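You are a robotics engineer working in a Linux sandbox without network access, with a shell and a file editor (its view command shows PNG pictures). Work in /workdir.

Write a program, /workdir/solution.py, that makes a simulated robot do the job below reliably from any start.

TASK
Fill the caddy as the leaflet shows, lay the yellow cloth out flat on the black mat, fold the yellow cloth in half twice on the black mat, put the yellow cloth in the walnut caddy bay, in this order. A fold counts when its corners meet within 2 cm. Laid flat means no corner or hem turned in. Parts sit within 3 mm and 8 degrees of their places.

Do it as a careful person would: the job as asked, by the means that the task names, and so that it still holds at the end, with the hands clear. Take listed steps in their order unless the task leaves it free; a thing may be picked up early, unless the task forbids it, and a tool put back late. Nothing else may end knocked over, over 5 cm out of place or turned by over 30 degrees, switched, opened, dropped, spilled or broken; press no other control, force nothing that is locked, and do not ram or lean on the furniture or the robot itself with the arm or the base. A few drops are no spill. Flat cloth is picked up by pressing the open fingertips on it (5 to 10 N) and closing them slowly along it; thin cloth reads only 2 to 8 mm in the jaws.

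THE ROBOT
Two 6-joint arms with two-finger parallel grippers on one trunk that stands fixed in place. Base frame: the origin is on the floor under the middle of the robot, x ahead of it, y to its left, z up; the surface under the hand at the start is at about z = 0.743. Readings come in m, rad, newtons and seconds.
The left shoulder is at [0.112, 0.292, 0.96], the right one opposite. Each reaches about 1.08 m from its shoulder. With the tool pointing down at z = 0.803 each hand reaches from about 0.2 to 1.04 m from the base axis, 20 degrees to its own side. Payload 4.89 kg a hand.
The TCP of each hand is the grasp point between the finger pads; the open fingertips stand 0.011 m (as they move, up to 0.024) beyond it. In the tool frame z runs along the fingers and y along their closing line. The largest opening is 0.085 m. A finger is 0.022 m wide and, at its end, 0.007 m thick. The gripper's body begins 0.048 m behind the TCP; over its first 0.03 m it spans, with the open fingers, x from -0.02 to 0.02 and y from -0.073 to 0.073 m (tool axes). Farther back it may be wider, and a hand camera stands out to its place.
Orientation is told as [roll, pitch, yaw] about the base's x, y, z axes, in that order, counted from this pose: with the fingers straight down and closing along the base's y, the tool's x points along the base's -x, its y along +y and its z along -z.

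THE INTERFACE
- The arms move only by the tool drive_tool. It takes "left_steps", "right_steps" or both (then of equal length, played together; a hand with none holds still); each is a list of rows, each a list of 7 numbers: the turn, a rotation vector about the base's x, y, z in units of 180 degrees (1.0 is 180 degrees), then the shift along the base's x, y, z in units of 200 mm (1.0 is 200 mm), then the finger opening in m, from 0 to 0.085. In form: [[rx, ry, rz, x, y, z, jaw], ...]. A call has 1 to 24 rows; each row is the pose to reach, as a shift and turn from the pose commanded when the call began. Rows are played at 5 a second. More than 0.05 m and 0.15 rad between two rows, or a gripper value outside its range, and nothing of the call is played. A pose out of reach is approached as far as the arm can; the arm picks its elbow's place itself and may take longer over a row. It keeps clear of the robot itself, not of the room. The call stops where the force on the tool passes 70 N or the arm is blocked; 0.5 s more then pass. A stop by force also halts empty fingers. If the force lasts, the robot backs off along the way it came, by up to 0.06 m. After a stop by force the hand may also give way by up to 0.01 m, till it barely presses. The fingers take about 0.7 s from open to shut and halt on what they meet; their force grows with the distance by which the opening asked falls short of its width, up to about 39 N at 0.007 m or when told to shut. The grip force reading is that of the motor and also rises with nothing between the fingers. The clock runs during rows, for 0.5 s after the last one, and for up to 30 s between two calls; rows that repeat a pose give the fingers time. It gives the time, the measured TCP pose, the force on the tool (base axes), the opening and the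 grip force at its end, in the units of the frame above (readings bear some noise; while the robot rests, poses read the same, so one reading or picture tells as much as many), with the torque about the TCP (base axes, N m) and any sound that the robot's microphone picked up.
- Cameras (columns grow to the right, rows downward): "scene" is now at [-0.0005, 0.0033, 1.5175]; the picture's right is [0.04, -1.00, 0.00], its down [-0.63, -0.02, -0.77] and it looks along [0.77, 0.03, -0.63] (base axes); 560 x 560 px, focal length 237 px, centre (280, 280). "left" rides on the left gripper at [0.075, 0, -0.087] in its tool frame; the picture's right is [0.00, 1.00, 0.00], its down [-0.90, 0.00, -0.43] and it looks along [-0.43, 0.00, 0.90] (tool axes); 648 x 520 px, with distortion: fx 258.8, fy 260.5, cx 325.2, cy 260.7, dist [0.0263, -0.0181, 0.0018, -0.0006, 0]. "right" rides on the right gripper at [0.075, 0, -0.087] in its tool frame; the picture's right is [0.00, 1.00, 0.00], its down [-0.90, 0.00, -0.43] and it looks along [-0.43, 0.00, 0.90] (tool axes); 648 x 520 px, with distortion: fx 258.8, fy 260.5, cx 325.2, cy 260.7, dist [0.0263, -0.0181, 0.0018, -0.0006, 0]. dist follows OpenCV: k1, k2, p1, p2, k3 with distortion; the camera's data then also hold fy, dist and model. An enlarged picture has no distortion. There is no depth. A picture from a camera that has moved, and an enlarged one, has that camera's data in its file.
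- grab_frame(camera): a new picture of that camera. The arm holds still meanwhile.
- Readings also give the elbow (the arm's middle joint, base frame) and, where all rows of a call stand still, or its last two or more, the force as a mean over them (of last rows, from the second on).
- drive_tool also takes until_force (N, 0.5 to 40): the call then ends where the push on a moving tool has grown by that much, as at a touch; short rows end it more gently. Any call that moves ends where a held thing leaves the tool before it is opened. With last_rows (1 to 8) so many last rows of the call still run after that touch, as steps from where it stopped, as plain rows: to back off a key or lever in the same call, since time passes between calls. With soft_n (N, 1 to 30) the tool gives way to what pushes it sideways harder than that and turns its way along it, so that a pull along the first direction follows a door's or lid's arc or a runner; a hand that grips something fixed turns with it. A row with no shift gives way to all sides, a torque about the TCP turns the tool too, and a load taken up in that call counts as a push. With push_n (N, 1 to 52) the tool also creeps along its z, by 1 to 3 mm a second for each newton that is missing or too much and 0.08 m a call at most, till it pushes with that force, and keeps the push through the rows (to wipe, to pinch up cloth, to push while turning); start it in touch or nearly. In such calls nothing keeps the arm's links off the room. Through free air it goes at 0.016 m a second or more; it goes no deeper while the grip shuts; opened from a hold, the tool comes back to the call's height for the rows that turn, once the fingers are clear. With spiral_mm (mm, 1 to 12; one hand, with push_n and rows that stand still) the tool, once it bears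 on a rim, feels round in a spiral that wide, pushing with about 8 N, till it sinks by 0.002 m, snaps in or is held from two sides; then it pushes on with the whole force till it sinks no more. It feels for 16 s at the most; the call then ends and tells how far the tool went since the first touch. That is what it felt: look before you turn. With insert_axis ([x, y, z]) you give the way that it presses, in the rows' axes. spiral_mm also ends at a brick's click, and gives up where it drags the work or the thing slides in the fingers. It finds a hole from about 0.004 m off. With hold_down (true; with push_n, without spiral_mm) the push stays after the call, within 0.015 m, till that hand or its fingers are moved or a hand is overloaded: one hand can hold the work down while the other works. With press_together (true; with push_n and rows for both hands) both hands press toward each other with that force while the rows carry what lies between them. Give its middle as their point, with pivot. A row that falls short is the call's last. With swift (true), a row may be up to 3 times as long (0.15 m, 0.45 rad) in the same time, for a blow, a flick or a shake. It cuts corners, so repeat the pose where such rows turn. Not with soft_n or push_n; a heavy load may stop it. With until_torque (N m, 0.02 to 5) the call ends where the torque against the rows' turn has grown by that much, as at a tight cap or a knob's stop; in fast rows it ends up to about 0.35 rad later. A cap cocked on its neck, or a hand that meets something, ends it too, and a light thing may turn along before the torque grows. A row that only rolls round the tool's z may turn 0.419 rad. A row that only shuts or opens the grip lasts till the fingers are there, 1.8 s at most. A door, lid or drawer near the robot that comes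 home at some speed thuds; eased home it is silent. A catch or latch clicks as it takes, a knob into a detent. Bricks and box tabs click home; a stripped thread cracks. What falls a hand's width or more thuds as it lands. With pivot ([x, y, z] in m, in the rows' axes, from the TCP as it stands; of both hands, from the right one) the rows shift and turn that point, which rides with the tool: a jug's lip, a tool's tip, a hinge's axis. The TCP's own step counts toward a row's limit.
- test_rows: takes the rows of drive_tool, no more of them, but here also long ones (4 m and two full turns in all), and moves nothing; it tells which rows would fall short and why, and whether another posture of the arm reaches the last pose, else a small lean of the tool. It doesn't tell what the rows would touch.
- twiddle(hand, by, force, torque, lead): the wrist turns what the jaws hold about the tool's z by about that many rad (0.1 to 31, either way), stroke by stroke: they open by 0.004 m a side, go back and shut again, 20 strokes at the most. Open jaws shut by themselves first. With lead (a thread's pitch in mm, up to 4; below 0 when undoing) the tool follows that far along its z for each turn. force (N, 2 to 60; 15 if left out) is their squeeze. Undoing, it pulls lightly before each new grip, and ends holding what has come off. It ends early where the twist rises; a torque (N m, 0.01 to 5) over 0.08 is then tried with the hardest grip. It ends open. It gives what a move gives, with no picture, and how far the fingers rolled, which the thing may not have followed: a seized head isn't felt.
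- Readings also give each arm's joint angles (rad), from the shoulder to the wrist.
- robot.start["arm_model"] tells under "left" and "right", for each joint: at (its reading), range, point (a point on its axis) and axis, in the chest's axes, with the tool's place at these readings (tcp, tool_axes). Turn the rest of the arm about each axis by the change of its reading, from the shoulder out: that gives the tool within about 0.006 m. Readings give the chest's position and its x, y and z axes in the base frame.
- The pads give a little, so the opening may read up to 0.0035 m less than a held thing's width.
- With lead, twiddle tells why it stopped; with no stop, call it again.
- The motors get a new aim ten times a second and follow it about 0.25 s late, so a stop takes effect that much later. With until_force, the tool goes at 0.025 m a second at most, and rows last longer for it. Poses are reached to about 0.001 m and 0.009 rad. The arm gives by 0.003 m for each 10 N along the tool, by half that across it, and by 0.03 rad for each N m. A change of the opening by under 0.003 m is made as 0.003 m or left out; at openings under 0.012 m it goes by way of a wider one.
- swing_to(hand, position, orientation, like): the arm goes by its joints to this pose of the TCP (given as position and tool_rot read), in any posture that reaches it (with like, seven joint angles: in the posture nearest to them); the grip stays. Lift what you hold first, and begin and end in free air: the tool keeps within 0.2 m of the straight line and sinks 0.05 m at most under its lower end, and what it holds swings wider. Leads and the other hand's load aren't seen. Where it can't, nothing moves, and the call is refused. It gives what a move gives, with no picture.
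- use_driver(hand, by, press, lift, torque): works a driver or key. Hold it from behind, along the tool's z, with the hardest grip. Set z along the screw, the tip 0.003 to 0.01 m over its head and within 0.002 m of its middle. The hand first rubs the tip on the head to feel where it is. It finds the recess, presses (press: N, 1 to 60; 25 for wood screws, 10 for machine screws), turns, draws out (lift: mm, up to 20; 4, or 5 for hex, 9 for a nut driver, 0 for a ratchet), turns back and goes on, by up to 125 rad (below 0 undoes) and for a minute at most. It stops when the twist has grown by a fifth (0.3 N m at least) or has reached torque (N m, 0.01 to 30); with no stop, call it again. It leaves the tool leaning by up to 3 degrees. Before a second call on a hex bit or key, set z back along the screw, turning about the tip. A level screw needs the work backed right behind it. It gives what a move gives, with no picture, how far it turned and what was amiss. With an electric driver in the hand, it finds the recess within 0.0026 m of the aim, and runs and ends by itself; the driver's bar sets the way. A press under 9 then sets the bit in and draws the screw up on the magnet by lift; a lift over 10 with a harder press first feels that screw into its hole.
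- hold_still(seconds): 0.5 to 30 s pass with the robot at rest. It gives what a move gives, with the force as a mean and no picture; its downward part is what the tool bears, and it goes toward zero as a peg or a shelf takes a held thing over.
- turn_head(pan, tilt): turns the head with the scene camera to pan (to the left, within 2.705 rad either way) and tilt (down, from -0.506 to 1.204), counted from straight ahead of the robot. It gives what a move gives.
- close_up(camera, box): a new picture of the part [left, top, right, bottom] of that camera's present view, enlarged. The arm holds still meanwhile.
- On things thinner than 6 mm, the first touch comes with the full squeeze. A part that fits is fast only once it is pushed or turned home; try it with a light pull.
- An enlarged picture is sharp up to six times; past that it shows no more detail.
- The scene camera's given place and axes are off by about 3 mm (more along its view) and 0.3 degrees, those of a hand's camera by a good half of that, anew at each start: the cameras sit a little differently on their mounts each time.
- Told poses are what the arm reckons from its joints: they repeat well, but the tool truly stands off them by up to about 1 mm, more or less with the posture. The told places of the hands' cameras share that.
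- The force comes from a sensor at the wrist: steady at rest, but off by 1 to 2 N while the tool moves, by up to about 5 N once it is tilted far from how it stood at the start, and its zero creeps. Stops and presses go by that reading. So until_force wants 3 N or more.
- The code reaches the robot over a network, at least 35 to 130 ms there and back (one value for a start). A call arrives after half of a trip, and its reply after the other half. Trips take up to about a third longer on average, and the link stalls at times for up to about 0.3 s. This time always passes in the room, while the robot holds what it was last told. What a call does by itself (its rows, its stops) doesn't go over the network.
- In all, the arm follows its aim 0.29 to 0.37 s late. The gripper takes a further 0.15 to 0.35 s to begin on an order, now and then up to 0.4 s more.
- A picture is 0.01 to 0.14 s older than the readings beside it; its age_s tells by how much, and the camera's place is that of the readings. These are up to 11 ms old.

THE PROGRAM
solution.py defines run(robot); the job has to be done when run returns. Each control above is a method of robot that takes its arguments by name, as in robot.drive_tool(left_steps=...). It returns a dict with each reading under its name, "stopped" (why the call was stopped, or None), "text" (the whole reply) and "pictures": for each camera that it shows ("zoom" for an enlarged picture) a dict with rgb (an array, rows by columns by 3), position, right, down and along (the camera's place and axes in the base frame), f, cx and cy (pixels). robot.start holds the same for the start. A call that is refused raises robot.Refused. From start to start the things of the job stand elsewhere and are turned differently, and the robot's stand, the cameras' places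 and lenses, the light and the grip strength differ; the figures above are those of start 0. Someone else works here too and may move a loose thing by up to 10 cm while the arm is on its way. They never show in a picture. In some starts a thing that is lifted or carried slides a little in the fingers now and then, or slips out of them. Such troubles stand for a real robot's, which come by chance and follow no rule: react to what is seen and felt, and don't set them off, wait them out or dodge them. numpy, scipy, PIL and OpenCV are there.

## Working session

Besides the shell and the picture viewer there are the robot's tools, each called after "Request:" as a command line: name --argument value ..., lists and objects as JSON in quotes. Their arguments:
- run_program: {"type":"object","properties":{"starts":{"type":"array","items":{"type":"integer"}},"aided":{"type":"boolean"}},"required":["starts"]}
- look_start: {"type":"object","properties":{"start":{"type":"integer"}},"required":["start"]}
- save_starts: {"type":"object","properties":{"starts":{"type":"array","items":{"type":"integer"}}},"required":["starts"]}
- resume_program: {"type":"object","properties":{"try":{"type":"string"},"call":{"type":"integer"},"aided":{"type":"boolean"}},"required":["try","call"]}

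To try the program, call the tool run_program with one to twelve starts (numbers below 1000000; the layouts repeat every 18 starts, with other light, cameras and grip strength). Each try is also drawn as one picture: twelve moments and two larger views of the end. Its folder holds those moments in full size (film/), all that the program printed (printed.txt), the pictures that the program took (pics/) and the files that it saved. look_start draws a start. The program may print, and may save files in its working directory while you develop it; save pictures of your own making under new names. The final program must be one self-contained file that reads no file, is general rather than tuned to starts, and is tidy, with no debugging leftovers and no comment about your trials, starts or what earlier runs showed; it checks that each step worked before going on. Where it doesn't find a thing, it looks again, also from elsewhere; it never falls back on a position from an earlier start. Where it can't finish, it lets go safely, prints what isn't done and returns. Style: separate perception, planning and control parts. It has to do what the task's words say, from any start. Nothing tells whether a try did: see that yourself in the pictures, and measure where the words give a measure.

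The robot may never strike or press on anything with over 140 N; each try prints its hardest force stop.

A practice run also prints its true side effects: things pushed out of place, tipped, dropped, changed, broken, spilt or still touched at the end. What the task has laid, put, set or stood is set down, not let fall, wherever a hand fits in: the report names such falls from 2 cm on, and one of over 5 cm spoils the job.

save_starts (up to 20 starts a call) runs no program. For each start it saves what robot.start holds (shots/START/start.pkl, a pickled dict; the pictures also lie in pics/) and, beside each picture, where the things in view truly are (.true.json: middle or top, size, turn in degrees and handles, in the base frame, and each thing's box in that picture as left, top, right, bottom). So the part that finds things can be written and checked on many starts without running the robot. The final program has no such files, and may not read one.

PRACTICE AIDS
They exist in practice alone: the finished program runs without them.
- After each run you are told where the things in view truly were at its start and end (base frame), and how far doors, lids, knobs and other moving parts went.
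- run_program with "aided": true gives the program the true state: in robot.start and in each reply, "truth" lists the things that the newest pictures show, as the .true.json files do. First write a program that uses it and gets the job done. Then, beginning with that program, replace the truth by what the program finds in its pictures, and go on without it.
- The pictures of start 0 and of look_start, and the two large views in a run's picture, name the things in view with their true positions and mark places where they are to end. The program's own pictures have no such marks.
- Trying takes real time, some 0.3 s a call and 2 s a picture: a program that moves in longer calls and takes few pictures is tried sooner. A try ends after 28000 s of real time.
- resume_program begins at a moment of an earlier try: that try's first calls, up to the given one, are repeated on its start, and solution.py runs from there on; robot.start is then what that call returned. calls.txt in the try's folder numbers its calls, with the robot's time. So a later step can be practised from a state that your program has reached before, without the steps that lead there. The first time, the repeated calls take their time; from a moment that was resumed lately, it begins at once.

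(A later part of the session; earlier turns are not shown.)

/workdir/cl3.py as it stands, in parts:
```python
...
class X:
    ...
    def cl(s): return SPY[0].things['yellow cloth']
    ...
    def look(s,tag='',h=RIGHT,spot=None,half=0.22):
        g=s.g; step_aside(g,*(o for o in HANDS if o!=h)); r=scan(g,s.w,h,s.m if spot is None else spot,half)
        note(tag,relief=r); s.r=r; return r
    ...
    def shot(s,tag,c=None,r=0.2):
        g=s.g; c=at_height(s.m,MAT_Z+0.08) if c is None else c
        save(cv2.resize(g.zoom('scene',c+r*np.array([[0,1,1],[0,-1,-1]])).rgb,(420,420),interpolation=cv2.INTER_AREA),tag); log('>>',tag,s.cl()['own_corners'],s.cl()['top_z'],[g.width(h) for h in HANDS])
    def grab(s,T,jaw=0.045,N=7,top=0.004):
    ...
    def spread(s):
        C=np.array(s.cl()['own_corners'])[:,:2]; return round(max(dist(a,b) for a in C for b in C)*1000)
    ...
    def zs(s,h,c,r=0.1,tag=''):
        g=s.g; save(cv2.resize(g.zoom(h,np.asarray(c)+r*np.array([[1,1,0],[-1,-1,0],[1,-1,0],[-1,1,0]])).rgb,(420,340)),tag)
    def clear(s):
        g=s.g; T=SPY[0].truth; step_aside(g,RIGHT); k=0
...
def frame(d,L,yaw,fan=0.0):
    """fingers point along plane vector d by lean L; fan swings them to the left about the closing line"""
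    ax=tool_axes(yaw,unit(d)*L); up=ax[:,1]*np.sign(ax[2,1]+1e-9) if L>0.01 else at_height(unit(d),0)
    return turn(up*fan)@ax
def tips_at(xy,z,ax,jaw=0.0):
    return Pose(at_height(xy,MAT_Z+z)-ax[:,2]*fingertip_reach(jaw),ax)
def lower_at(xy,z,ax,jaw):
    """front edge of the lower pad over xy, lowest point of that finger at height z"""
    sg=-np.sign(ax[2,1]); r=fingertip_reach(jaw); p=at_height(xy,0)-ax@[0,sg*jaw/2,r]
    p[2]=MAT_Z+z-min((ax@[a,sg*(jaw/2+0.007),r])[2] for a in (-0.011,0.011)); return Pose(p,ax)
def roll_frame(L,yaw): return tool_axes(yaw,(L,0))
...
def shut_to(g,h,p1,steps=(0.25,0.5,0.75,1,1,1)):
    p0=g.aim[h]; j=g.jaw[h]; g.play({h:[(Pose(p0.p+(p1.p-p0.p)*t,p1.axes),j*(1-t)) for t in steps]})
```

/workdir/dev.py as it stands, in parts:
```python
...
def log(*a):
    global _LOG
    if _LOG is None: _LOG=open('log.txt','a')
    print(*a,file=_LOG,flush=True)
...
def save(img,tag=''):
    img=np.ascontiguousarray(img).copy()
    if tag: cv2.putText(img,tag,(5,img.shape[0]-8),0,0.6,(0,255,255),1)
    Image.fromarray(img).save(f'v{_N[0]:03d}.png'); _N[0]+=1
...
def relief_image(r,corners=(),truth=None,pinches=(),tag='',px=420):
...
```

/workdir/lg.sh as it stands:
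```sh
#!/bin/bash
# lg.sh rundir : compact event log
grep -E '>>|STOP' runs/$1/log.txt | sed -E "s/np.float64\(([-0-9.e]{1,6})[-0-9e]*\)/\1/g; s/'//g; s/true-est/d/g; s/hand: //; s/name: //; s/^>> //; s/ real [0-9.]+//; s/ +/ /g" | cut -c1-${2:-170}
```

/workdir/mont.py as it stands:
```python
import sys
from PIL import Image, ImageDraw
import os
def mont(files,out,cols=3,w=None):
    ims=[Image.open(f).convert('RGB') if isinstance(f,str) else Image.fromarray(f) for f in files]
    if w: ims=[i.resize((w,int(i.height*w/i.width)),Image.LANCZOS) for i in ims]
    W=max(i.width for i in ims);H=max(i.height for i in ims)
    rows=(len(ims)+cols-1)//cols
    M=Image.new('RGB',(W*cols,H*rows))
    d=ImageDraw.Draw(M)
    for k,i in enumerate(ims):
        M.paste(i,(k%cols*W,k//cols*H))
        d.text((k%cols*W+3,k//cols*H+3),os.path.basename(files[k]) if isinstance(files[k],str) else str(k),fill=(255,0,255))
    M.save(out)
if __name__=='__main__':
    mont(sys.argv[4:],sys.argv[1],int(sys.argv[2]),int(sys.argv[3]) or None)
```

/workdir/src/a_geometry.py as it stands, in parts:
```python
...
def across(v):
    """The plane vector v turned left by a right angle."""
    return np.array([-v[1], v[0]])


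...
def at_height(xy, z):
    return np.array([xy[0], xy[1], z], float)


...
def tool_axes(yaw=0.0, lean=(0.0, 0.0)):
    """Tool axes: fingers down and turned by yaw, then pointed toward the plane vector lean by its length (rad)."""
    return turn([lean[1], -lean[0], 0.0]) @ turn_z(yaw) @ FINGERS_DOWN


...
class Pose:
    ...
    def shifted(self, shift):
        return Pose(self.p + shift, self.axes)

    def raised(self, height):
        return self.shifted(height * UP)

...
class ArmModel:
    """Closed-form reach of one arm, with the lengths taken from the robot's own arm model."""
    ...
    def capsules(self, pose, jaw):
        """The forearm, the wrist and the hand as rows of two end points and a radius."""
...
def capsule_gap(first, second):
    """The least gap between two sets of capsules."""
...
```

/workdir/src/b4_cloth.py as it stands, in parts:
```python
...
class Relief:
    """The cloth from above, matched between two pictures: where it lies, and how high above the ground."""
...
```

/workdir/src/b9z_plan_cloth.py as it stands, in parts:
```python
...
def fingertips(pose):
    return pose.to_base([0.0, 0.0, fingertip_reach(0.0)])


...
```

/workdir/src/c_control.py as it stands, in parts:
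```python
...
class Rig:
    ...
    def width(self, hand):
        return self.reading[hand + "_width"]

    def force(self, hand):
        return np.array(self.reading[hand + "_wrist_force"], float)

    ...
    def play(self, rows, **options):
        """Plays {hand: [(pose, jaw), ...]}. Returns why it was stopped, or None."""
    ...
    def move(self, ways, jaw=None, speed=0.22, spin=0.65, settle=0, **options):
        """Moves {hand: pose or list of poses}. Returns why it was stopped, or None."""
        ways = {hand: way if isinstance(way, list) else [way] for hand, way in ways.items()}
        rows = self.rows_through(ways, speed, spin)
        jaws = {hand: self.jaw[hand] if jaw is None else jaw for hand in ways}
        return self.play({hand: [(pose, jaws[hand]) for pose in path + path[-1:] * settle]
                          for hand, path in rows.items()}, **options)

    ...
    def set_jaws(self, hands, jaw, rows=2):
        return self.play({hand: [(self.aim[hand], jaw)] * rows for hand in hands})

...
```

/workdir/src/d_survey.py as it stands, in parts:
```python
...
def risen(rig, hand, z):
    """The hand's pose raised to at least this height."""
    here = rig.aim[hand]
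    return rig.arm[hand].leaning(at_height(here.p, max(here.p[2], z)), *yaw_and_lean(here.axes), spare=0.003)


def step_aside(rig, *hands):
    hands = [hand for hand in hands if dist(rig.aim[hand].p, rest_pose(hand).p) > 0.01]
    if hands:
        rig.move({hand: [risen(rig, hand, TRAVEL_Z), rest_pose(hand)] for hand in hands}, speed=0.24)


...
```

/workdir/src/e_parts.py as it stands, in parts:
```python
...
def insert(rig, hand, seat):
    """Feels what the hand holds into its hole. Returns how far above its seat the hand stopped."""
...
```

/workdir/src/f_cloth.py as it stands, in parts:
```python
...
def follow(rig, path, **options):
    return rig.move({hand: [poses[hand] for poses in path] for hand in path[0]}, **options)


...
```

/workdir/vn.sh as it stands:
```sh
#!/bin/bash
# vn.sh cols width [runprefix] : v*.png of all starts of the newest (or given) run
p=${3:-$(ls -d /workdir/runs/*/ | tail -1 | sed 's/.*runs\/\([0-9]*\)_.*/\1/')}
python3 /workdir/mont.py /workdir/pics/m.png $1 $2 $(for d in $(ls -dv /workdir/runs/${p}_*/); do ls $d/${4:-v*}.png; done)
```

Request:
resume_program --try "023_start3" --call 216 --aided true

```text
start 3: the program ran to its end; ended at 529 s after 58 calls; force stops 1, the hardest at 70 N; side effects: none; picture: runs/039_start3/film.png
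truly, at the start (base frame, m): table oil bottle middle [0.788, 0.533, 0.784], turned 150.0 degrees; wood soap bottle middle [0.946, 0.446, 0.78], turned -131.0 degrees; touch up pen middle [0.834, 0.404, 0.792], turned -99.0 degrees; cork block middle [0.743, 0.326, 0.763], turned -26.0 degrees; wax tin middle [0.936, 0.218, 0.758], turned 126.0 degrees; wax applicator middle [0.638, 0.325, 0.765], turned 30.0 degrees; filler stick middle [0.923, 0.308, 0.766], turned 73.0 degrees; filler stick middle [0.839, 0.513, 0.766], turned 115.0 degrees; filler stick middle [0.658, 0.227, 0.766], turned 8.0 degrees; yellow cloth middle [0.555, 0.378, 0.766], its own corners [[0.503, 0.376, 0.741], [0.542, 0.266, 0.741], [0.495, 0.334, 0.753], [0.604, 0.476, 0.741]], 20% lying open; black mat top [0.662, 0.015, 0.743], turned -90.0 degrees; walnut caddy bay top [0.601, -0.305, 0.746], turned -90.0 degrees; pen holder middle [0.769, 0.415, 0.752], turned -99.0 degrees; walnut caddy middle [0.657, -0.305, 0.757], turned -90.0 degrees; leaflet middle [0.978, -0.08, 0.873], turned -87.0 degrees
truly, at the end (base frame, m): table oil bottle middle [0.788, 0.533, 0.784], turned 150.0 degrees; wood soap bottle middle [0.946, 0.446, 0.78], turned -131.0 degrees; touch up pen middle [0.834, 0.404, 0.792], turned -99.0 degrees; cork block middle [0.743, 0.326, 0.763], turned -26.0 degrees; wax tin middle [0.936, 0.218, 0.758], turned 126.0 degrees; wax applicator middle [0.638, 0.325, 0.765], turned 30.0 degrees; filler stick middle [0.923, 0.308, 0.766], turned 73.0 degrees; filler stick middle [0.839, 0.513, 0.766], turned 115.0 degrees; filler stick middle [0.491, 0.57, 0.766], turned 0.0 degrees; yellow cloth middle [0.582, -0.057, 0.747], its own corners [[0.657, -0.12, 0.759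], [0.643, -0.09, 0.744], [0.641, -0.09, 0.744], [0.656, -0.114, 0.767]], 29% lying open; black mat top [0.662, 0.015, 0.743], turned -90.0 degrees; leaflet middle [0.978, -0.08, 0.873], turned -87.0 degrees; pen holder middle [0.769, 0.415, 0.752], turned -99.0 degrees
```

```bash
cd /workdir; r=$(ls runs | tail -1); ./lg.sh $r 260; ./vn.sh 5 330
```

```text
away wax applicator [0.638, 0.325, 0.765]
away filler stick [0.658, 0.227, 0.766]
grab [(left, 0.002, array([ 1.1, -0.3, 4.9])), (right, 0.002, array([-0.3, 0.4, 5. ]))]
laid [[0.665, 0.18, 0.744], [0.663, -0.113, 0.746], [0.663, -0.114, 0.747], [0.662, 0.184, 0.744]] 0.765 [0.002, 0.002]
MARK 13
w 0.002
ready [[0.662, 0.18, 0.744], [0.642, -0.094, 0.747], [0.64, -0.093, 0.747], [0.657, 0.196, 0.744]] 0.804 [0.04, 0.002]
#30 drive_tool t=493.3 {} | left n=6 [0.5843, 0.1726, 0.7782] [-0.894, 0.0, 0.0] w=0.04 g=0.2 F=[-0.2, 2.7, 1.0] STOP stopped in row 6 (left hand): the force on the tool passed its limit at 70 N (the readings EXTRA {stops so far: 1, the hardest at 70 N, stoppe
STOP stopped in row 6 (left hand): the force on the tool passed its limit at 70 N (the readings are from after the stop); the commanded pose is now the measured one
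gap 0.012653768347538381
shut [[0.654, 0.154, 0.745], [0.641, -0.093, 0.747], [0.64, -0.091, 0.747], [0.663, 0.153, 0.745]] 0.804 [0.002, 0.002]
MARK 36
turn None 0.08573760969901335
turn [[0.653, 0.1, 0.836], [0.642, -0.09, 0.747], [0.641, -0.088, 0.748], [0.663, 0.099, 0.837]] 0.865 [0.002, 0.002]
turn None 0.08508367210876853
turn [[0.653, -0.018, 0.841], [0.642, -0.09, 0.747], [0.641, -0.088, 0.747], [0.662, -0.018, 0.842]] 0.892 [0.002, 0.002]
turn None 0.040875807516854386
turn [[0.653, -0.082, 0.784], [0.642, -0.09, 0.746], [0.64, -0.09, 0.747], [0.662, -0.082, 0.785]] 0.824 [0.002, 0.002]
turn None 0.016910816100257513
turn [[0.652, -0.091, 0.746], [0.643, -0.09, 0.743], [0.641, -0.09, 0.744], [0.662, -0.09, 0.746]] 0.781 [0.002, 0.002]
0 fold2 0.27 [] {} [[0.657, -0.12, 0.759], [0.643, -0.09, 0.744], [0.641, -0.09, 0.744], [0.656, -0.114, 0.767]]
spread 34 {yellow cloth, centre: [0.582, -0.057, 0.747], corners: [[0.531, -0.161, 0.744], [0.658, -0.132, 0.745], [0.65, 0.018, 0.757], [0.503, 0.022, 0.746]], top_z: 0.772, own_corners: [[0.657, -0.12, 0.759], [0.643, -0.09, 0.744], [0.641, -0.09, 0.744], [0
```

View /workdir/pics/m.png

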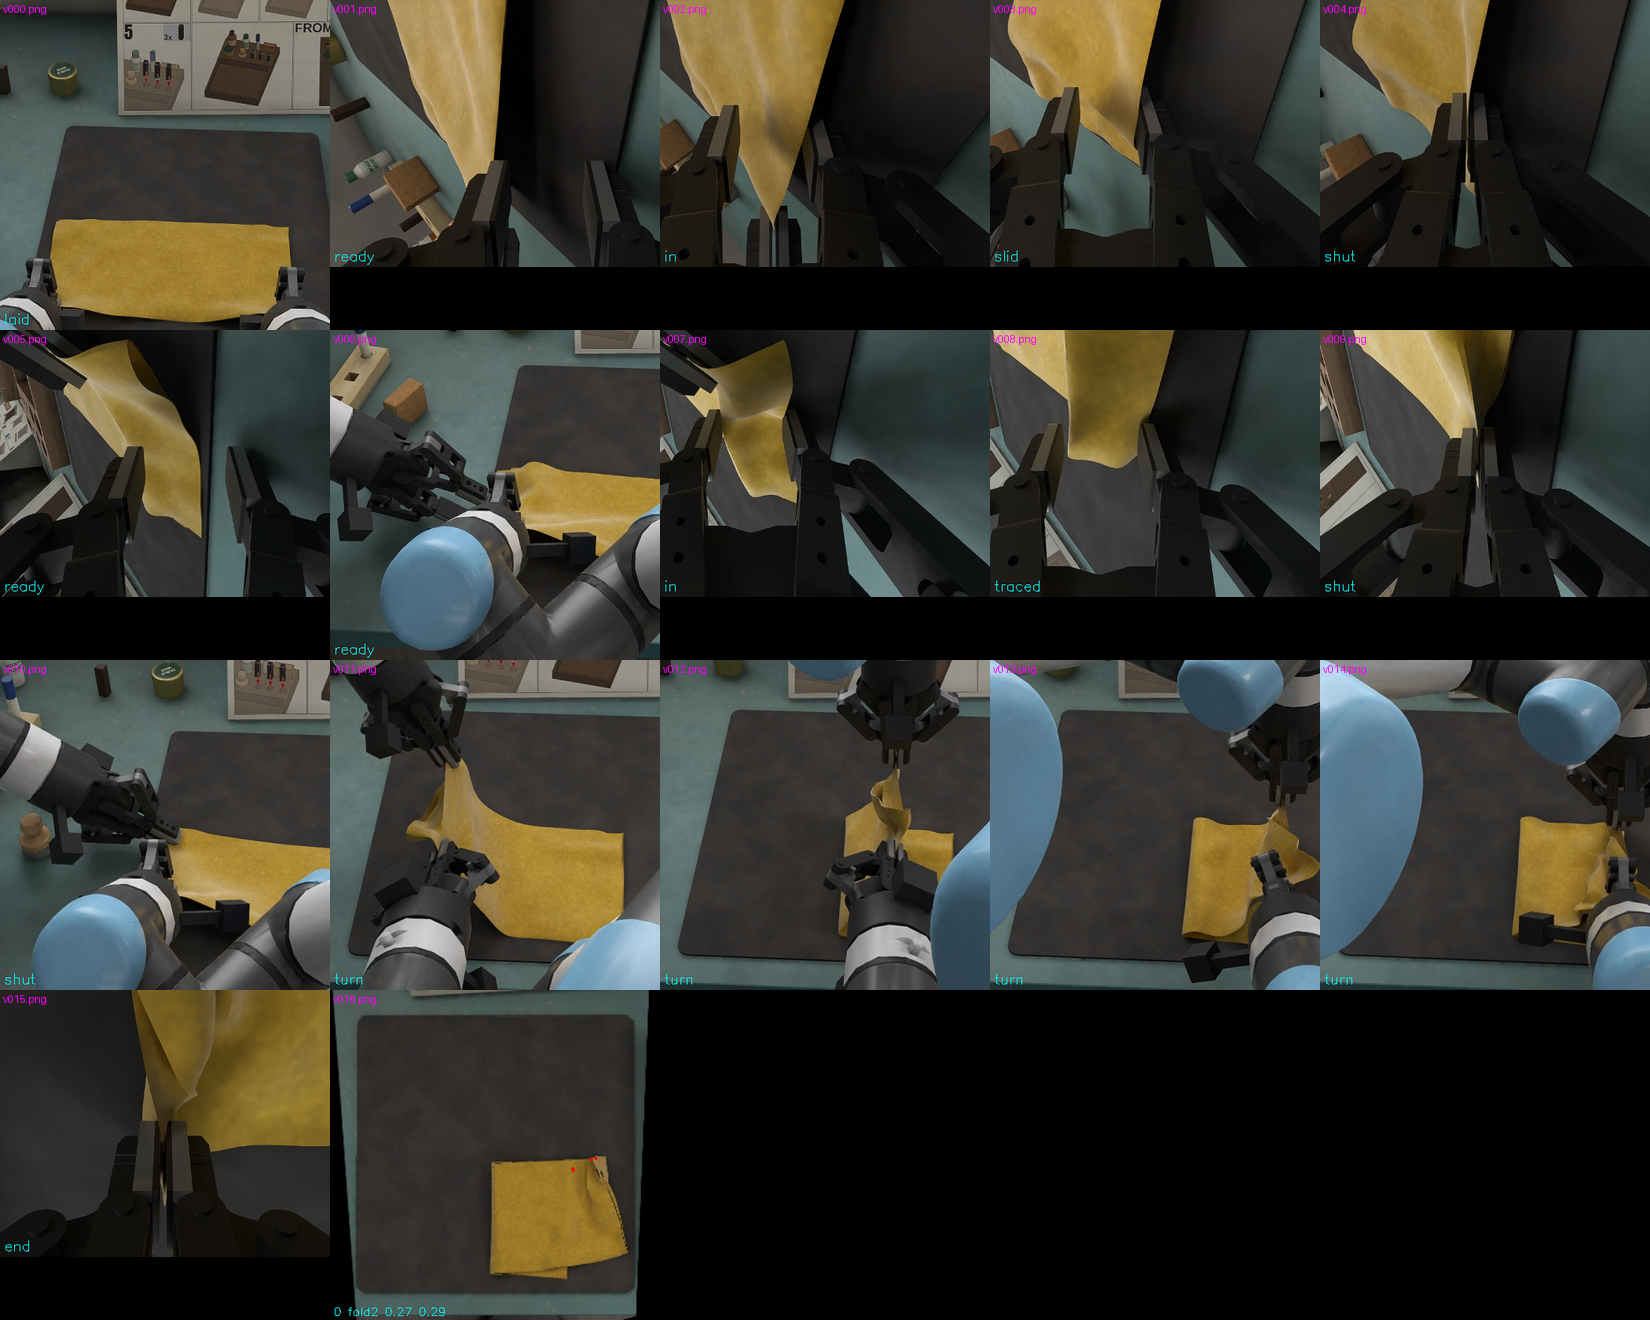

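```bash
cd /workdir; grep -n -B1 -A1 'MARK' runs/039_start3/log.txt | cut -c1-90; sed -n '230,236p' runs/039_start3/calls.txt | tr '\n' ';'; python3 - <<'E'
s=open('cl3.py').read()
s=s.replace("(420,340)),tag)\n    def clear","(420,340)),tag); log('>>',tag,s.brief())\n    def brief(s): return ' '.join('%d,%d,%d'%tuple(np.round((np.array(c)-at_height(s.m,MAT_Z))*1000)) for c in s.cl()['own_corners'])\n    def clear")
s=s.replace("log('>>',tag,s.cl()['own_corners'],s.cl()['top_z'],[g.width(h) for h in HANDS])","log('>>',tag,s.brief(),[g.width(h) for h in HANDS])")
open('cl3.py','w').write(s)
E
cat > t_x.py <<'E'
from cl3 import *
st=pickle.load(open('shots/3/start.pkl','rb')); A={h:ArmModel(st['arm_model'][h],np.array(st['chest position'])) for h in HANDS}
n=np.array([1.0,0]); e=across(n); H=np.pi/2
tl=np.array([0.53,0.165])
for Ll,Lr,fl,fr,z in ((0.8,0.8,-0.3,0.3,0.03),(0.8,0.8,0,0.3,0.03),(0.8,0.8,0,0.6,0.03),(0.8,0.8,0,0.8,0.03),(0.2,1.0,0,0.0,0.04),(0.2,1.0,0,0.3,0.04),(0.2,1.0,0,0.5,0.04),(0.0,1.0,0,0.3,0.06),(0.4,1.0,0,0.3,0.06)):
  print(Ll,Lr,fl,fr,z,[round(capsule_gap(A[LEFT].capsules(tips_at(tl,z,frame(n,max(Ll,1e-3),-H,fl)),0),A[RIGHT].capsules(lower_at(tl-e*d+n*0.004,0.003,frame(n,Lr,H,fr),0.03),0.03)),3) for d in (0.03,0.04,0.05,0.06,0.07)])
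E
python3 t_x.py
```

```text
17->> laid [[0.665, 0.18, 0.744], [0.663, -0.113, 0.746], [0.663, -0.114, 0.747], [0.662, 
18:>> MARK 13
19-#14 drive_tool real 8.5 t=472.3 {} | right n=3 [0.5143, -0.0965, 0.7721] [-0.8, -0.001,
--
46->> shut [[0.654, 0.154, 0.745], [0.641, -0.093, 0.747], [0.64, -0.091, 0.747], [0.663, 
47:>> MARK 36
48-#37 drive_tool real 14.6 t=502.1 {} | left n=13 [0.6459, 0.1129, 0.8702] [-0.429, -0.00
230 464.3 s drive_tool;231 466.3 s drive_tool;232 470.4 s drive_tool;233 470.5 s close_up;234 472.3 s drive_tool;235 473.6 s drive_tool;236 475.9 s drive_tool;0.8 0.8 -0.3 0.3 0.03 [-0.018, -0.009, 0.001, 0.01, 0.02]
0.8 0.8 0 0.3 0.03 [-0.039, -0.036, -0.036, -0.029, -0.019]
0.8 0.8 0 0.6 0.03 [-0.018, -0.01, -0.0, 0.009, 0.019]
0.8 0.8 0 0.8 0.03 [0.007, 0.016, 0.025, 0.035, 0.045]
0.2 1.0 0 0.0 0.04 [-0.016, -0.007, 0.0, 0.005, 0.009]
0.2 1.0 0 0.3 0.04 [0.007, 0.012, 0.017, 0.023, 0.029]
0.2 1.0 0 0.5 0.04 [0.009, 0.018, 0.028, 0.036, 0.043]
0.0 1.0 0 0.3 0.06 [0.012, 0.021, 0.03, 0.04, 0.049]
0.4 1.0 0 0.3 0.06 [0.004, 0.01, 0.016, 0.024, 0.032]
```

```bash
cd /workdir; cat > solution.py <<'E'
import sys,os
sys.path.insert(0,'/workdir')
from cl3 import *
def run(robot):
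    x=X(robot); g=x.g; m=x.m; n=np.array([1.0,0]); e=across(n); H=np.pi/2
    tl,tr=(fingertips(g.aim[h])[:2] for h in HANDS)
    mv=lambda *a,**k:(lambda r:r and log('>> STOP',r))(g.move(*a,**k))
    g.set_jaws([RIGHT],0.02,3)
    FA=frame(n,0.8,H,0.8); F0=frame(n,0.8,H); d=0.036; ja=0.03; CL=0.003
    mv({RIGHT:[g.aim[RIGHT].shifted(np.array([-0.04,0,0.008]))],LEFT:[g.aim[LEFT].shifted(np.array([0.002,0,0.012]))]},speed=0.1)
    a=tl-e*d; g.jaw[RIGHT]=ja
    mv({RIGHT:[lower_at(a-n*0.045-e*0.02,0.004,FA,ja)]},speed=0.15,settle=1); cc=at_height(a,MAT_Z+0.02); x.zs(RIGHT,cc,0.05,'ready')
    mv({RIGHT:[lower_at(a+n*0.004,CL,FA,ja)]},speed=0.06,settle=1); x.zs(RIGHT,cc,0.05,'in')
    g.set_jaws([LEFT],0.02,3); x.zs(RIGHT,cc,0.05,'left open')
    c=tl+n*0.132+e*0.017; L=0.9; jb=0.04; FB=frame(-e,L,0); enter=c-n*0.078
    mv({LEFT:g.aim[LEFT].shifted(-g.aim[LEFT].axes[:,2]*0.045)},speed=0.1)
    g.jaw[LEFT]=jb
    mv({LEFT:[g.aim[LEFT].shifted(np.array([0,0.06,0.05])),lower_at(enter+e*0.06,0.03,FB,jb)]}); x.zs(RIGHT,cc,0.05,'left gone')
    a=tl-e*0.02
    mv({RIGHT:[lower_at(a+n*0.004,CL,F0,ja)]},speed=0.06,settle=1); cc=at_height(a,MAT_Z+0.02); x.zs(RIGHT,cc,0.05,'slid')
    shut_to(g,RIGHT,tips_at(a+n*0.004,0.012,F0)); x.zs(RIGHT,cc,0.05,'shut'); log('>> w',g.width(RIGHT))
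    mv({LEFT:[lower_at(enter+e*0.035,CL,FB,jb)],RIGHT:[tips_at(a+n*0.015,0.05,F0)]},speed=0.08,settle=1)
    cc=at_height(c-n*0.07-e*0.01,MAT_Z+0.02); x.zs(LEFT,cc,0.06,'ready'); log('>> MARK',SPY[0].n+4)
    mv({LEFT:lower_at(enter-e*0.022,CL,FB,jb)},speed=0.06,settle=1); x.zs(LEFT,cc,0.06,'in'); log('>> gap',g.gap({}))
    b=c-n*0.013-e*0.02
    mv({LEFT:lower_at(b,CL,FB,jb),RIGHT:tips_at(a+n*0.004,0.02,F0)},speed=0.05,settle=1); cc=at_height(b,MAT_Z+0.02); x.zs(LEFT,cc,0.05,'traced')
    shut_to(g,LEFT,tips_at(b,0.012,FB)); x.zs(LEFT,cc,0.05,'shut'); x.shot('shut',cc,0.12); log('>> MARK',SPY[0].n+4,(b-m)*1000)
    ym=(tl[1]+tr[1])/2; ra=a[1]-ym; rb=b[1]-ym
    def at(th):
        s,co=np.sin(th),np.cos(th)
        return {RIGHT:tips_at((a[0]+0.004,ym+ra*co),0.018+ra*s*0.85,roll_frame(0.8+0.45*s,H-th)),LEFT:tips_at((b[0],ym+rb*co),0.018+rb*s*0.85,frame(-e,max(1e-3,L*(1-th/1.9)),0))}
    cc=at_height((a[0]+0.06,ym),MAT_Z+0.05)
    for ths in ((0.25,0.5,0.75,1.0),(1.25,1.5,1.75,2.0),(2.25,2.5,2.75,2.95,np.pi)):
        follow(g,[at(t) for t in ths],speed=0.08,settle=1); x.shot('turn',cc,0.16)
    x.zs(LEFT,fingertips(g.aim[LEFT]),0.05,'end')
    p=g.aim[LEFT]; g.play({RIGHT:[(g.aim[RIGHT],0.02)]*4,LEFT:[(p.shifted(np.array([0,-0.02*t,0])),0.04) for t in (0.3,0.7,1,1)]})
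    x.zs(LEFT,fingertips(g.aim[LEFT]),0.05,'open')
    mv({RIGHT:[g.aim[RIGHT].shifted(np.array([-0.04,0,0.008]))],LEFT:[g.aim[LEFT].raised(0.03)]},speed=0.06)
    mv({h:risen(g,h,0.87) for h in HANDS}); x.look('fold2'); log('>> spread',x.spread(),x.brief())
E
```

```text
(no output)
```

Request:
resume_program --try "039_start3" --call 233 --aided true

```text
start 3: the program ran to its end; ended at 528 s after 45 calls; force stops 0; side effects: none; picture: runs/040_start3/film.png
truly, at the start (base frame, m): table oil bottle middle [0.788, 0.533, 0.784], turned 150.0 degrees; wood soap bottle middle [0.946, 0.446, 0.78], turned -131.0 degrees; touch up pen middle [0.834, 0.404, 0.792], turned -99.0 degrees; cork block middle [0.743, 0.326, 0.763], turned -26.0 degrees; wax tin middle [0.936, 0.218, 0.758], turned 126.0 degrees; wax applicator middle [0.638, 0.325, 0.765], turned 30.0 degrees; filler stick middle [0.923, 0.308, 0.766], turned 73.0 degrees; filler stick middle [0.839, 0.513, 0.766], turned 115.0 degrees; filler stick middle [0.658, 0.227, 0.766], turned 8.0 degrees; yellow cloth middle [0.555, 0.378, 0.766], its own corners [[0.503, 0.376, 0.741], [0.542, 0.266, 0.741], [0.495, 0.334, 0.753], [0.604, 0.476, 0.741]], 20% lying open; black mat top [0.662, 0.015, 0.743], turned -90.0 degrees; walnut caddy bay top [0.601, -0.305, 0.746], turned -90.0 degrees; pen holder middle [0.769, 0.415, 0.752], turned -99.0 degrees; walnut caddy middle [0.657, -0.305, 0.757], turned -90.0 degrees; leaflet middle [0.978, -0.08, 0.873], turned -87.0 degrees
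truly, at the end (base frame, m): table oil bottle middle [0.788, 0.533, 0.784], turned 150.0 degrees; wood soap bottle middle [0.946, 0.446, 0.78], turned -131.0 degrees; touch up pen middle [0.834, 0.404, 0.792], turned -99.0 degrees; cork block middle [0.743, 0.326, 0.763], turned -26.0 degrees; wax tin middle [0.936, 0.218, 0.758], turned 126.0 degrees; wax applicator middle [0.638, 0.325, 0.765], turned 30.0 degrees; filler stick middle [0.923, 0.308, 0.766], turned 73.0 degrees; filler stick middle [0.839, 0.513, 0.766], turned 115.0 degrees; filler stick middle [0.491, 0.57, 0.766], turned -1.0 degrees; yellow cloth middle [0.593, -0.048, 0.747], its own corners [[0.66, -0.126, 0.751], [0.664, -0.108, 0.745], [0.663, -0.107, 0.746], [0.651, -0.137, 0.747]], 27% lying open; black mat top [0.662, 0.015, 0.743], turned -90.0 degrees; leaflet middle [0.978, -0.08, 0.873], turned -87.0 degrees; pen holder middle [0.769, 0.415, 0.752], turned -99.0 degrees
```

```bash
cd /workdir; r=$(ls runs | tail -1); ./lg.sh $r 160; ./vn.sh 6 280
```

```text
ready 4,166,1 3,-128,2 2,-129,2 0,169,1
in 4,166,1 3,-128,2 2,-129,2 0,169,1
left open 4,166,1 3,-128,2 2,-129,2 0,169,1
left gone 4,166,1 3,-128,2 2,-129,2 0,169,1
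slid 4,165,1 3,-128,2 2,-129,2 0,169,1
shut 4,166,1 3,-128,2 2,-129,2 0,169,1
w 0.002
ready 2,167,1 1,-126,3 0,-127,4 -1,171,1
MARK 21
in 2,167,1 1,-126,3 0,-127,4 -1,170,1
gap 0.014075591214052987
traced 1,161,20 1,-126,3 0,-127,4 -1,165,23
shut 0,162,23 2,-125,4 1,-126,5 -3,166,27
shut 0,162,23 2,-125,4 1,-126,5 -3,166,27 [0.002, 0.002]
MARK 28 [-12.183 147.9966]
turn -1,97,127 3,-121,4 2,-122,5 -4,98,131 [0.002, 0.002]
turn -1,-33,135 3,-121,4 1,-122,4 -4,-34,139 [0.002, 0.002]
turn 0,-108,39 3,-122,1 1,-123,2 -3,-109,43 [0.002, 0.002]
end 0,-108,39 3,-122,1 1,-123,2 -3,-109,43
open -1,-141,8 3,-123,2 2,-122,3 -10,-152,4
0 fold2 0.25 [] {} [[0.66, -0.126, 0.751], [0.664, -0.108, 0.745], [0.663, -0.107, 0.746], [0.651, -0.137, 0.747]]
spread 32 -1,-141,8 3,-123,2 2,-122,3 -10,-152,4
```

View /workdir/pics/m.png

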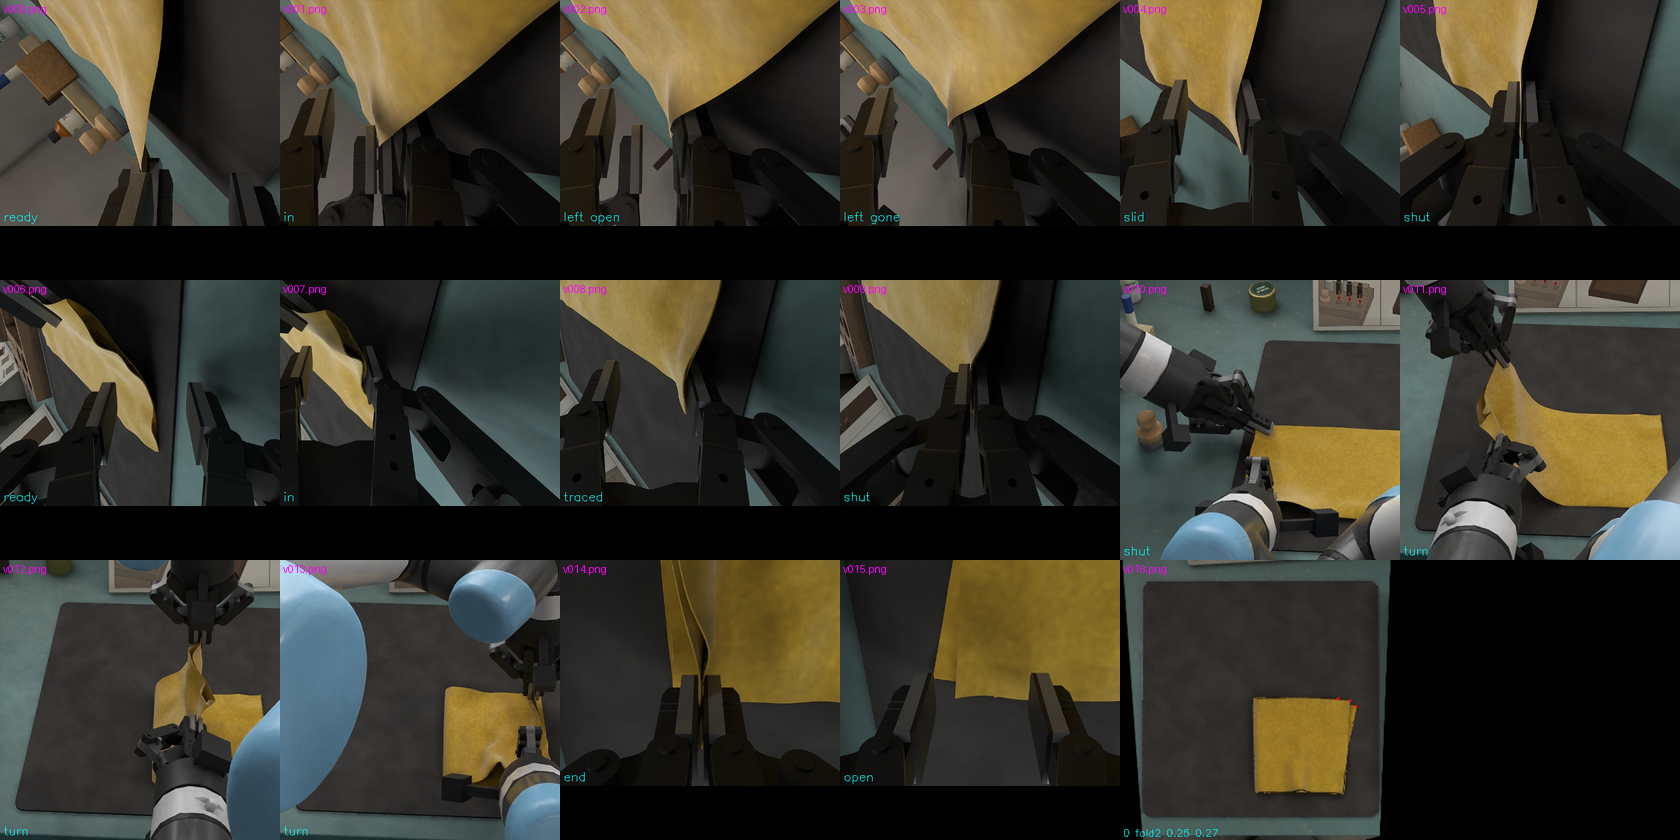

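```bash
cd /workdir; cat > t_x.py <<'E'
from cl3 import *
f=sys.argv[1]
v,c,h,b,cl=pickle.load(open(f,'rb')); r=Relief(v,b,c,h); print(cl)
for x in (-0.135,-0.11,-0.07,-0.03,-0.005):
    ys=np.arange(0.03,-0.05,-0.003); P=np.array([b.mat.p[:2]+(x,y) for y in ys]); print(x,(r.at(r.height,P)*1000).round().astype(int))
a,bb=relief_image(r,px=640); Image.fromarray(np.hstack([a[240:600,240:600],bb[240:600,240:600]])).save('pics/m.png')
E
python3 t_x.py runs/040_start3/n000_fold2.pkl
```

```text
{'name': 'yellow cloth', 'centre': [0.593, -0.048, 0.747], 'corners': [[0.514, -0.113, 0.753], [0.651, -0.137, 0.747], [0.662, 0.024, 0.744], [0.517, 0.022, 0.744]], 'top_z': 0.767, 'own_corners': [[0.66, -0.126, 0.751], [0.664, -0.108, 0.745], [0.663, -0.107, 0.746], [0.651, -0.137, 0.747]], 'lies_open': 0.27}
-0.135 [ 0  0  0  0  0  0  0  0  3 11 13 13 14 14 12 11 10  9  8  7  7  7  7  8  9 12 14]
-0.11 [ 0  0  0  0  0  0  0 -1 11 15 15 15 14 13 13 12 11  8  6  6  6  6  6  7  8  9 12]
-0.07 [ 0  0  0  0  0  0  0  1 15 15 15 15 15 14 12 11 10  9  6  5  4  4  3  3  4  4  4]
-0.03 [ 0  0  0  0  0  0  0  1 16 16 16 15 14 12 11 10  9  8  7  7  6  6  5  5  4  4  5]
-0.005 [ 0  0  0  0  0  0  0  0 17 17 17 17 17 16 15 15 14 14 12 12 11 10  9  8  7  6  5]
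```

View /workdir/pics/m.png

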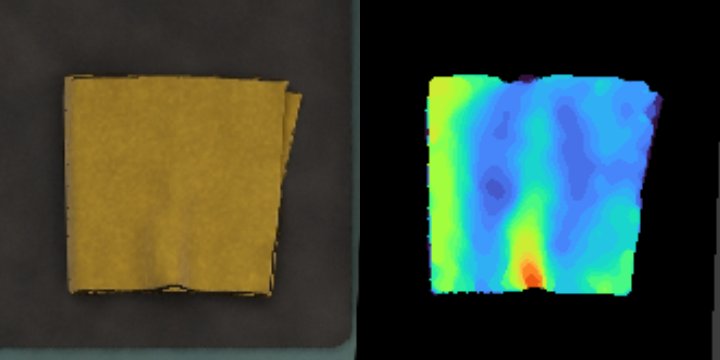

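```bash
cd /workdir; grep -n -i 'bay\|CADDY' src/b1_kit.py; cat >> cl3.py <<'E'
def page(x,a,b,ya,yb,L=0.9):
    g=x.g; n=np.array([1.0,0]); e=across(n); H=np.pi/2
    def at(th):
        s,co=np.sin(th),np.cos(th); ra=(a[1]-ya)/2; rb=(b[1]-yb)/2
        return {RIGHT:tips_at((a[0],ya+ra+ra*co),0.018+ra*s*0.85,roll_frame(0.8+0.45*s,H-th)),LEFT:tips_at((b[0],yb+rb+rb*co),0.018+rb*s*0.9,frame(-e,max(1e-3,L*(1-th/1.9)),0))}
    follow(g,[at(t) for t in np.linspace(0,np.pi,13)[1:]],speed=0.08,settle=1)
    p=g.aim[LEFT]; g.play({RIGHT:[(g.aim[RIGHT],0.02)]*4,LEFT:[(p.shifted(np.array([0,-0.02*t,0])),0.04) for t in (0.3,0.7,1,1)]})
    g.move({RIGHT:[g.aim[RIGHT].shifted(np.array([-0.04,0,0.008]))],LEFT:[g.aim[LEFT].raised(0.03)]},speed=0.06)
    g.move({h:risen(g,h,0.87) for h in HANDS}); r=x.look('fold2'); log('>> spread',x.spread(),x.brief(),'MARK',SPY[0].n+4); return r
def plough(x,h,wall,d,J=0.042,out=0.008,tilt=0.04,N=8,yaw=0.0):
    """d: plane direction from the wall into the stack"""
    g=x.g; D=at_height(d,0); ax=tool_axes(yaw,d*tilt); p=tips_at(wall+d*(J/2-out),0.002,ax,J); g.jaw[h]=J
    g.move({h:[risen(g,h,0.88),p.raised(0.1),p.raised(0.02),p.raised(0.005)]}); x.zs(h,fingertips(p),0.05,'over')
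    a=g.aim[h]; g.play({h:[(a,J)]*5+[(a.shifted(D*J/2*t),J*(1-t)) for t in (*np.linspace(0,1,13)[1:],1,1)]},push_n=N)
    x.zs(h,fingertips(p),0.05,'shut'); log('>> w',g.width(h),g.force(h))
E
cat > solution.py <<'E'
import sys,os
sys.path.insert(0,'/workdir')
from cl3 import *
def run(robot):
    x=X(robot); g=x.g; m=x.m; n=np.array([1.0,0]); e=across(n); H=np.pi/2
    b,a=(fingertips(g.aim[h])[:2] for h in HANDS); hem=m[1]-0.123
    r=page(x,a,b,hem+0.042,hem+0.038)
    mid=r.middle; ys=np.arange(0,0.12,0.001); wall=mid+e*ys[np.argmin(r.at(r.mask,mid+ys[:,None]*e)>0.5)]
    plough(x,RIGHT,wall,-e)
    t=fingertips(g.aim[RIGHT]); F=tool_axes(0); bay=x.w.bench.caddy.p[:2]*(0,1)+(m[0]-0.061,0)
    go=lambda pts,**k:g.move({RIGHT:[tips_at(p,z,F) for p,z in pts]},**k)
    go([(t[:2]-e*0.005,0.03),(t[:2]-e*0.05,0.10),(t[:2]-e*0.08,0.18)],speed=0.08,settle=1); x.shot('hang',t+(0,-0.08,0.1),0.12)
    go([(bay-e*0.085,0.18),(bay-e*0.085,0.135)],speed=0.1,settle=2); cc=at_height(bay,0.8); x.shot('over',cc,0.14)
    go([(bay+e*y,z) for y,z in ((-0.07,0.115),(-0.02,0.075),(0.025,0.035),(0.045,0.016))],speed=0.08,settle=1); x.shot('laid',cc,0.14); x.zs(RIGHT,fingertips(g.aim[RIGHT]),0.05,'laid')
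    p=g.aim[RIGHT]; g.play({RIGHT:[(p.shifted(np.array([0,0.02*t,0])),0.04) for t in (0.3,0.7,1,1)]}); x.zs(RIGHT,fingertips(g.aim[RIGHT]),0.05,'open')
    g.move({RIGHT:g.aim[RIGHT].raised(0.1)},speed=0.1); x.zs(RIGHT,at_height(bay,0.75),0.09,'end'); step_aside(g,RIGHT); x.shot('end',cc-(0,0,0.05),0.12); log('>>',x.spread(),x.cl())
E
```

```text
10:CADDY_Z = 0.774
11:CADDY_SIZE = (0.324, 0.220)
13:BAY_Z = 0.746
14:BAY_CENTRE = (-0.056, 0.0)
15:BAY_SIZE = (0.196, 0.204)
89:    """A hole in the caddy's own frame (x toward its back), and the kind of part that belongs in it."""
```

Request:
resume_program --try "040_start3" --call 261 --aided true

```text
start 3: the program ran to its end; ended at 557 s after 32 calls; force stops 0; side effects: none; picture: runs/041_start3/film.png
truly, at the start (base frame, m): table oil bottle middle [0.788, 0.533, 0.784], turned 150.0 degrees; wood soap bottle middle [0.946, 0.446, 0.78], turned -131.0 degrees; touch up pen middle [0.834, 0.404, 0.792], turned -99.0 degrees; cork block middle [0.743, 0.326, 0.763], turned -26.0 degrees; wax tin middle [0.936, 0.218, 0.758], turned 126.0 degrees; wax applicator middle [0.638, 0.325, 0.765], turned 30.0 degrees; filler stick middle [0.923, 0.308, 0.766], turned 73.0 degrees; filler stick middle [0.839, 0.513, 0.766], turned 115.0 degrees; filler stick middle [0.658, 0.227, 0.766], turned 8.0 degrees; yellow cloth middle [0.555, 0.378, 0.766], its own corners [[0.503, 0.376, 0.741], [0.542, 0.266, 0.741], [0.495, 0.334, 0.753], [0.604, 0.476, 0.741]], 20% lying open; black mat top [0.662, 0.015, 0.743], turned -90.0 degrees; walnut caddy bay top [0.601, -0.305, 0.746], turned -90.0 degrees; pen holder middle [0.769, 0.415, 0.752], turned -99.0 degrees; walnut caddy middle [0.657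, -0.305, 0.757], turned -90.0 degrees; leaflet middle [0.978, -0.08, 0.873], turned -87.0 degrees
truly, at the end (base frame, m): table oil bottle middle [0.788, 0.533, 0.784], turned 150.0 degrees; wood soap bottle middle [0.946, 0.446, 0.78], turned -131.0 degrees; touch up pen middle [0.834, 0.404, 0.792], turned -99.0 degrees; cork block middle [0.743, 0.326, 0.763], turned -26.0 degrees; wax tin middle [0.936, 0.218, 0.758], turned 126.0 degrees; wax applicator middle [0.638, 0.325, 0.765], turned 30.0 degrees; filler stick middle [0.923, 0.308, 0.766], turned 73.0 degrees; filler stick middle [0.839, 0.513, 0.766], turned 115.0 degrees; filler stick middle [0.491, 0.57, 0.766], turned -1.0 degrees; yellow cloth middle [0.596, -0.313, 0.758], its own corners [[0.667, -0.382, 0.752], [0.608, -0.339, 0.747], [0.604, -0.365, 0.747], [0.635, -0.404, 0.763]], 23% lying open; black mat top [0.662, 0.015, 0.743], turned -90.0 degrees; walnut caddy bay top [0.601, -0.305, 0.746], turned -90.0 degrees; walnut caddy middle [0.657, -0.305, 0.757], turned -90.0 degrees; pen holder middle [0.769, 0.415, 0.752], turned -99.0 degrees
```

```bash
cd /workdir; r=$(ls runs | tail -1); ./lg.sh $r 260; ./vn.sh 5 300
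```

```text
0 fold2 0.25 [] {} [[0.663, -0.102, 0.754], [0.664, -0.108, 0.746], [0.663, -0.108, 0.747], [0.658, -0.112, 0.749]]
spread 11 2,-117,11 3,-123,3 2,-123,4 -3,-127,6 MARK 15
over 2,-117,11 3,-123,3 2,-123,4 -3,-127,6
shut 4,-112,11 3,-123,3 2,-123,4 -3,-126,6
w 0.0036 [0.7 3.7 8. ]
hang -24,-93,49 -39,-80,19 -36,-88,21 -46,-116,30 [0.04, 0.0032]
over 0,-425,33 -32,-385,4 -45,-387,3 -38,-455,10 [0.04, 0.0032]
laid 5,-398,9 -53,-354,4 -56,-380,4 -29,-420,19 [0.04, 0.0032]
laid 5,-398,9 -53,-354,4 -56,-380,4 -29,-420,19
open 6,-397,9 -53,-354,4 -57,-380,4 -26,-419,19
end 6,-397,9 -53,-354,4 -57,-380,4 -26,-419,20
end 6,-397,9 -53,-354,4 -57,-380,4 -26,-419,20 [0.04, 0.04]
73 {yellow cloth, centre: [0.596, -0.313, 0.758], corners: [[0.667, -0.382, 0.752], [0.67, -0.255, 0.747], [0.541, -0.237, 0.765], [0.529, -0.371, 0.762]], top_z: 0.779, own_corners: [[0.667, -0.382, 0.752], [0.608, -0.339, 0.747], [0.604, -0.365, 0.747], [0.6
```

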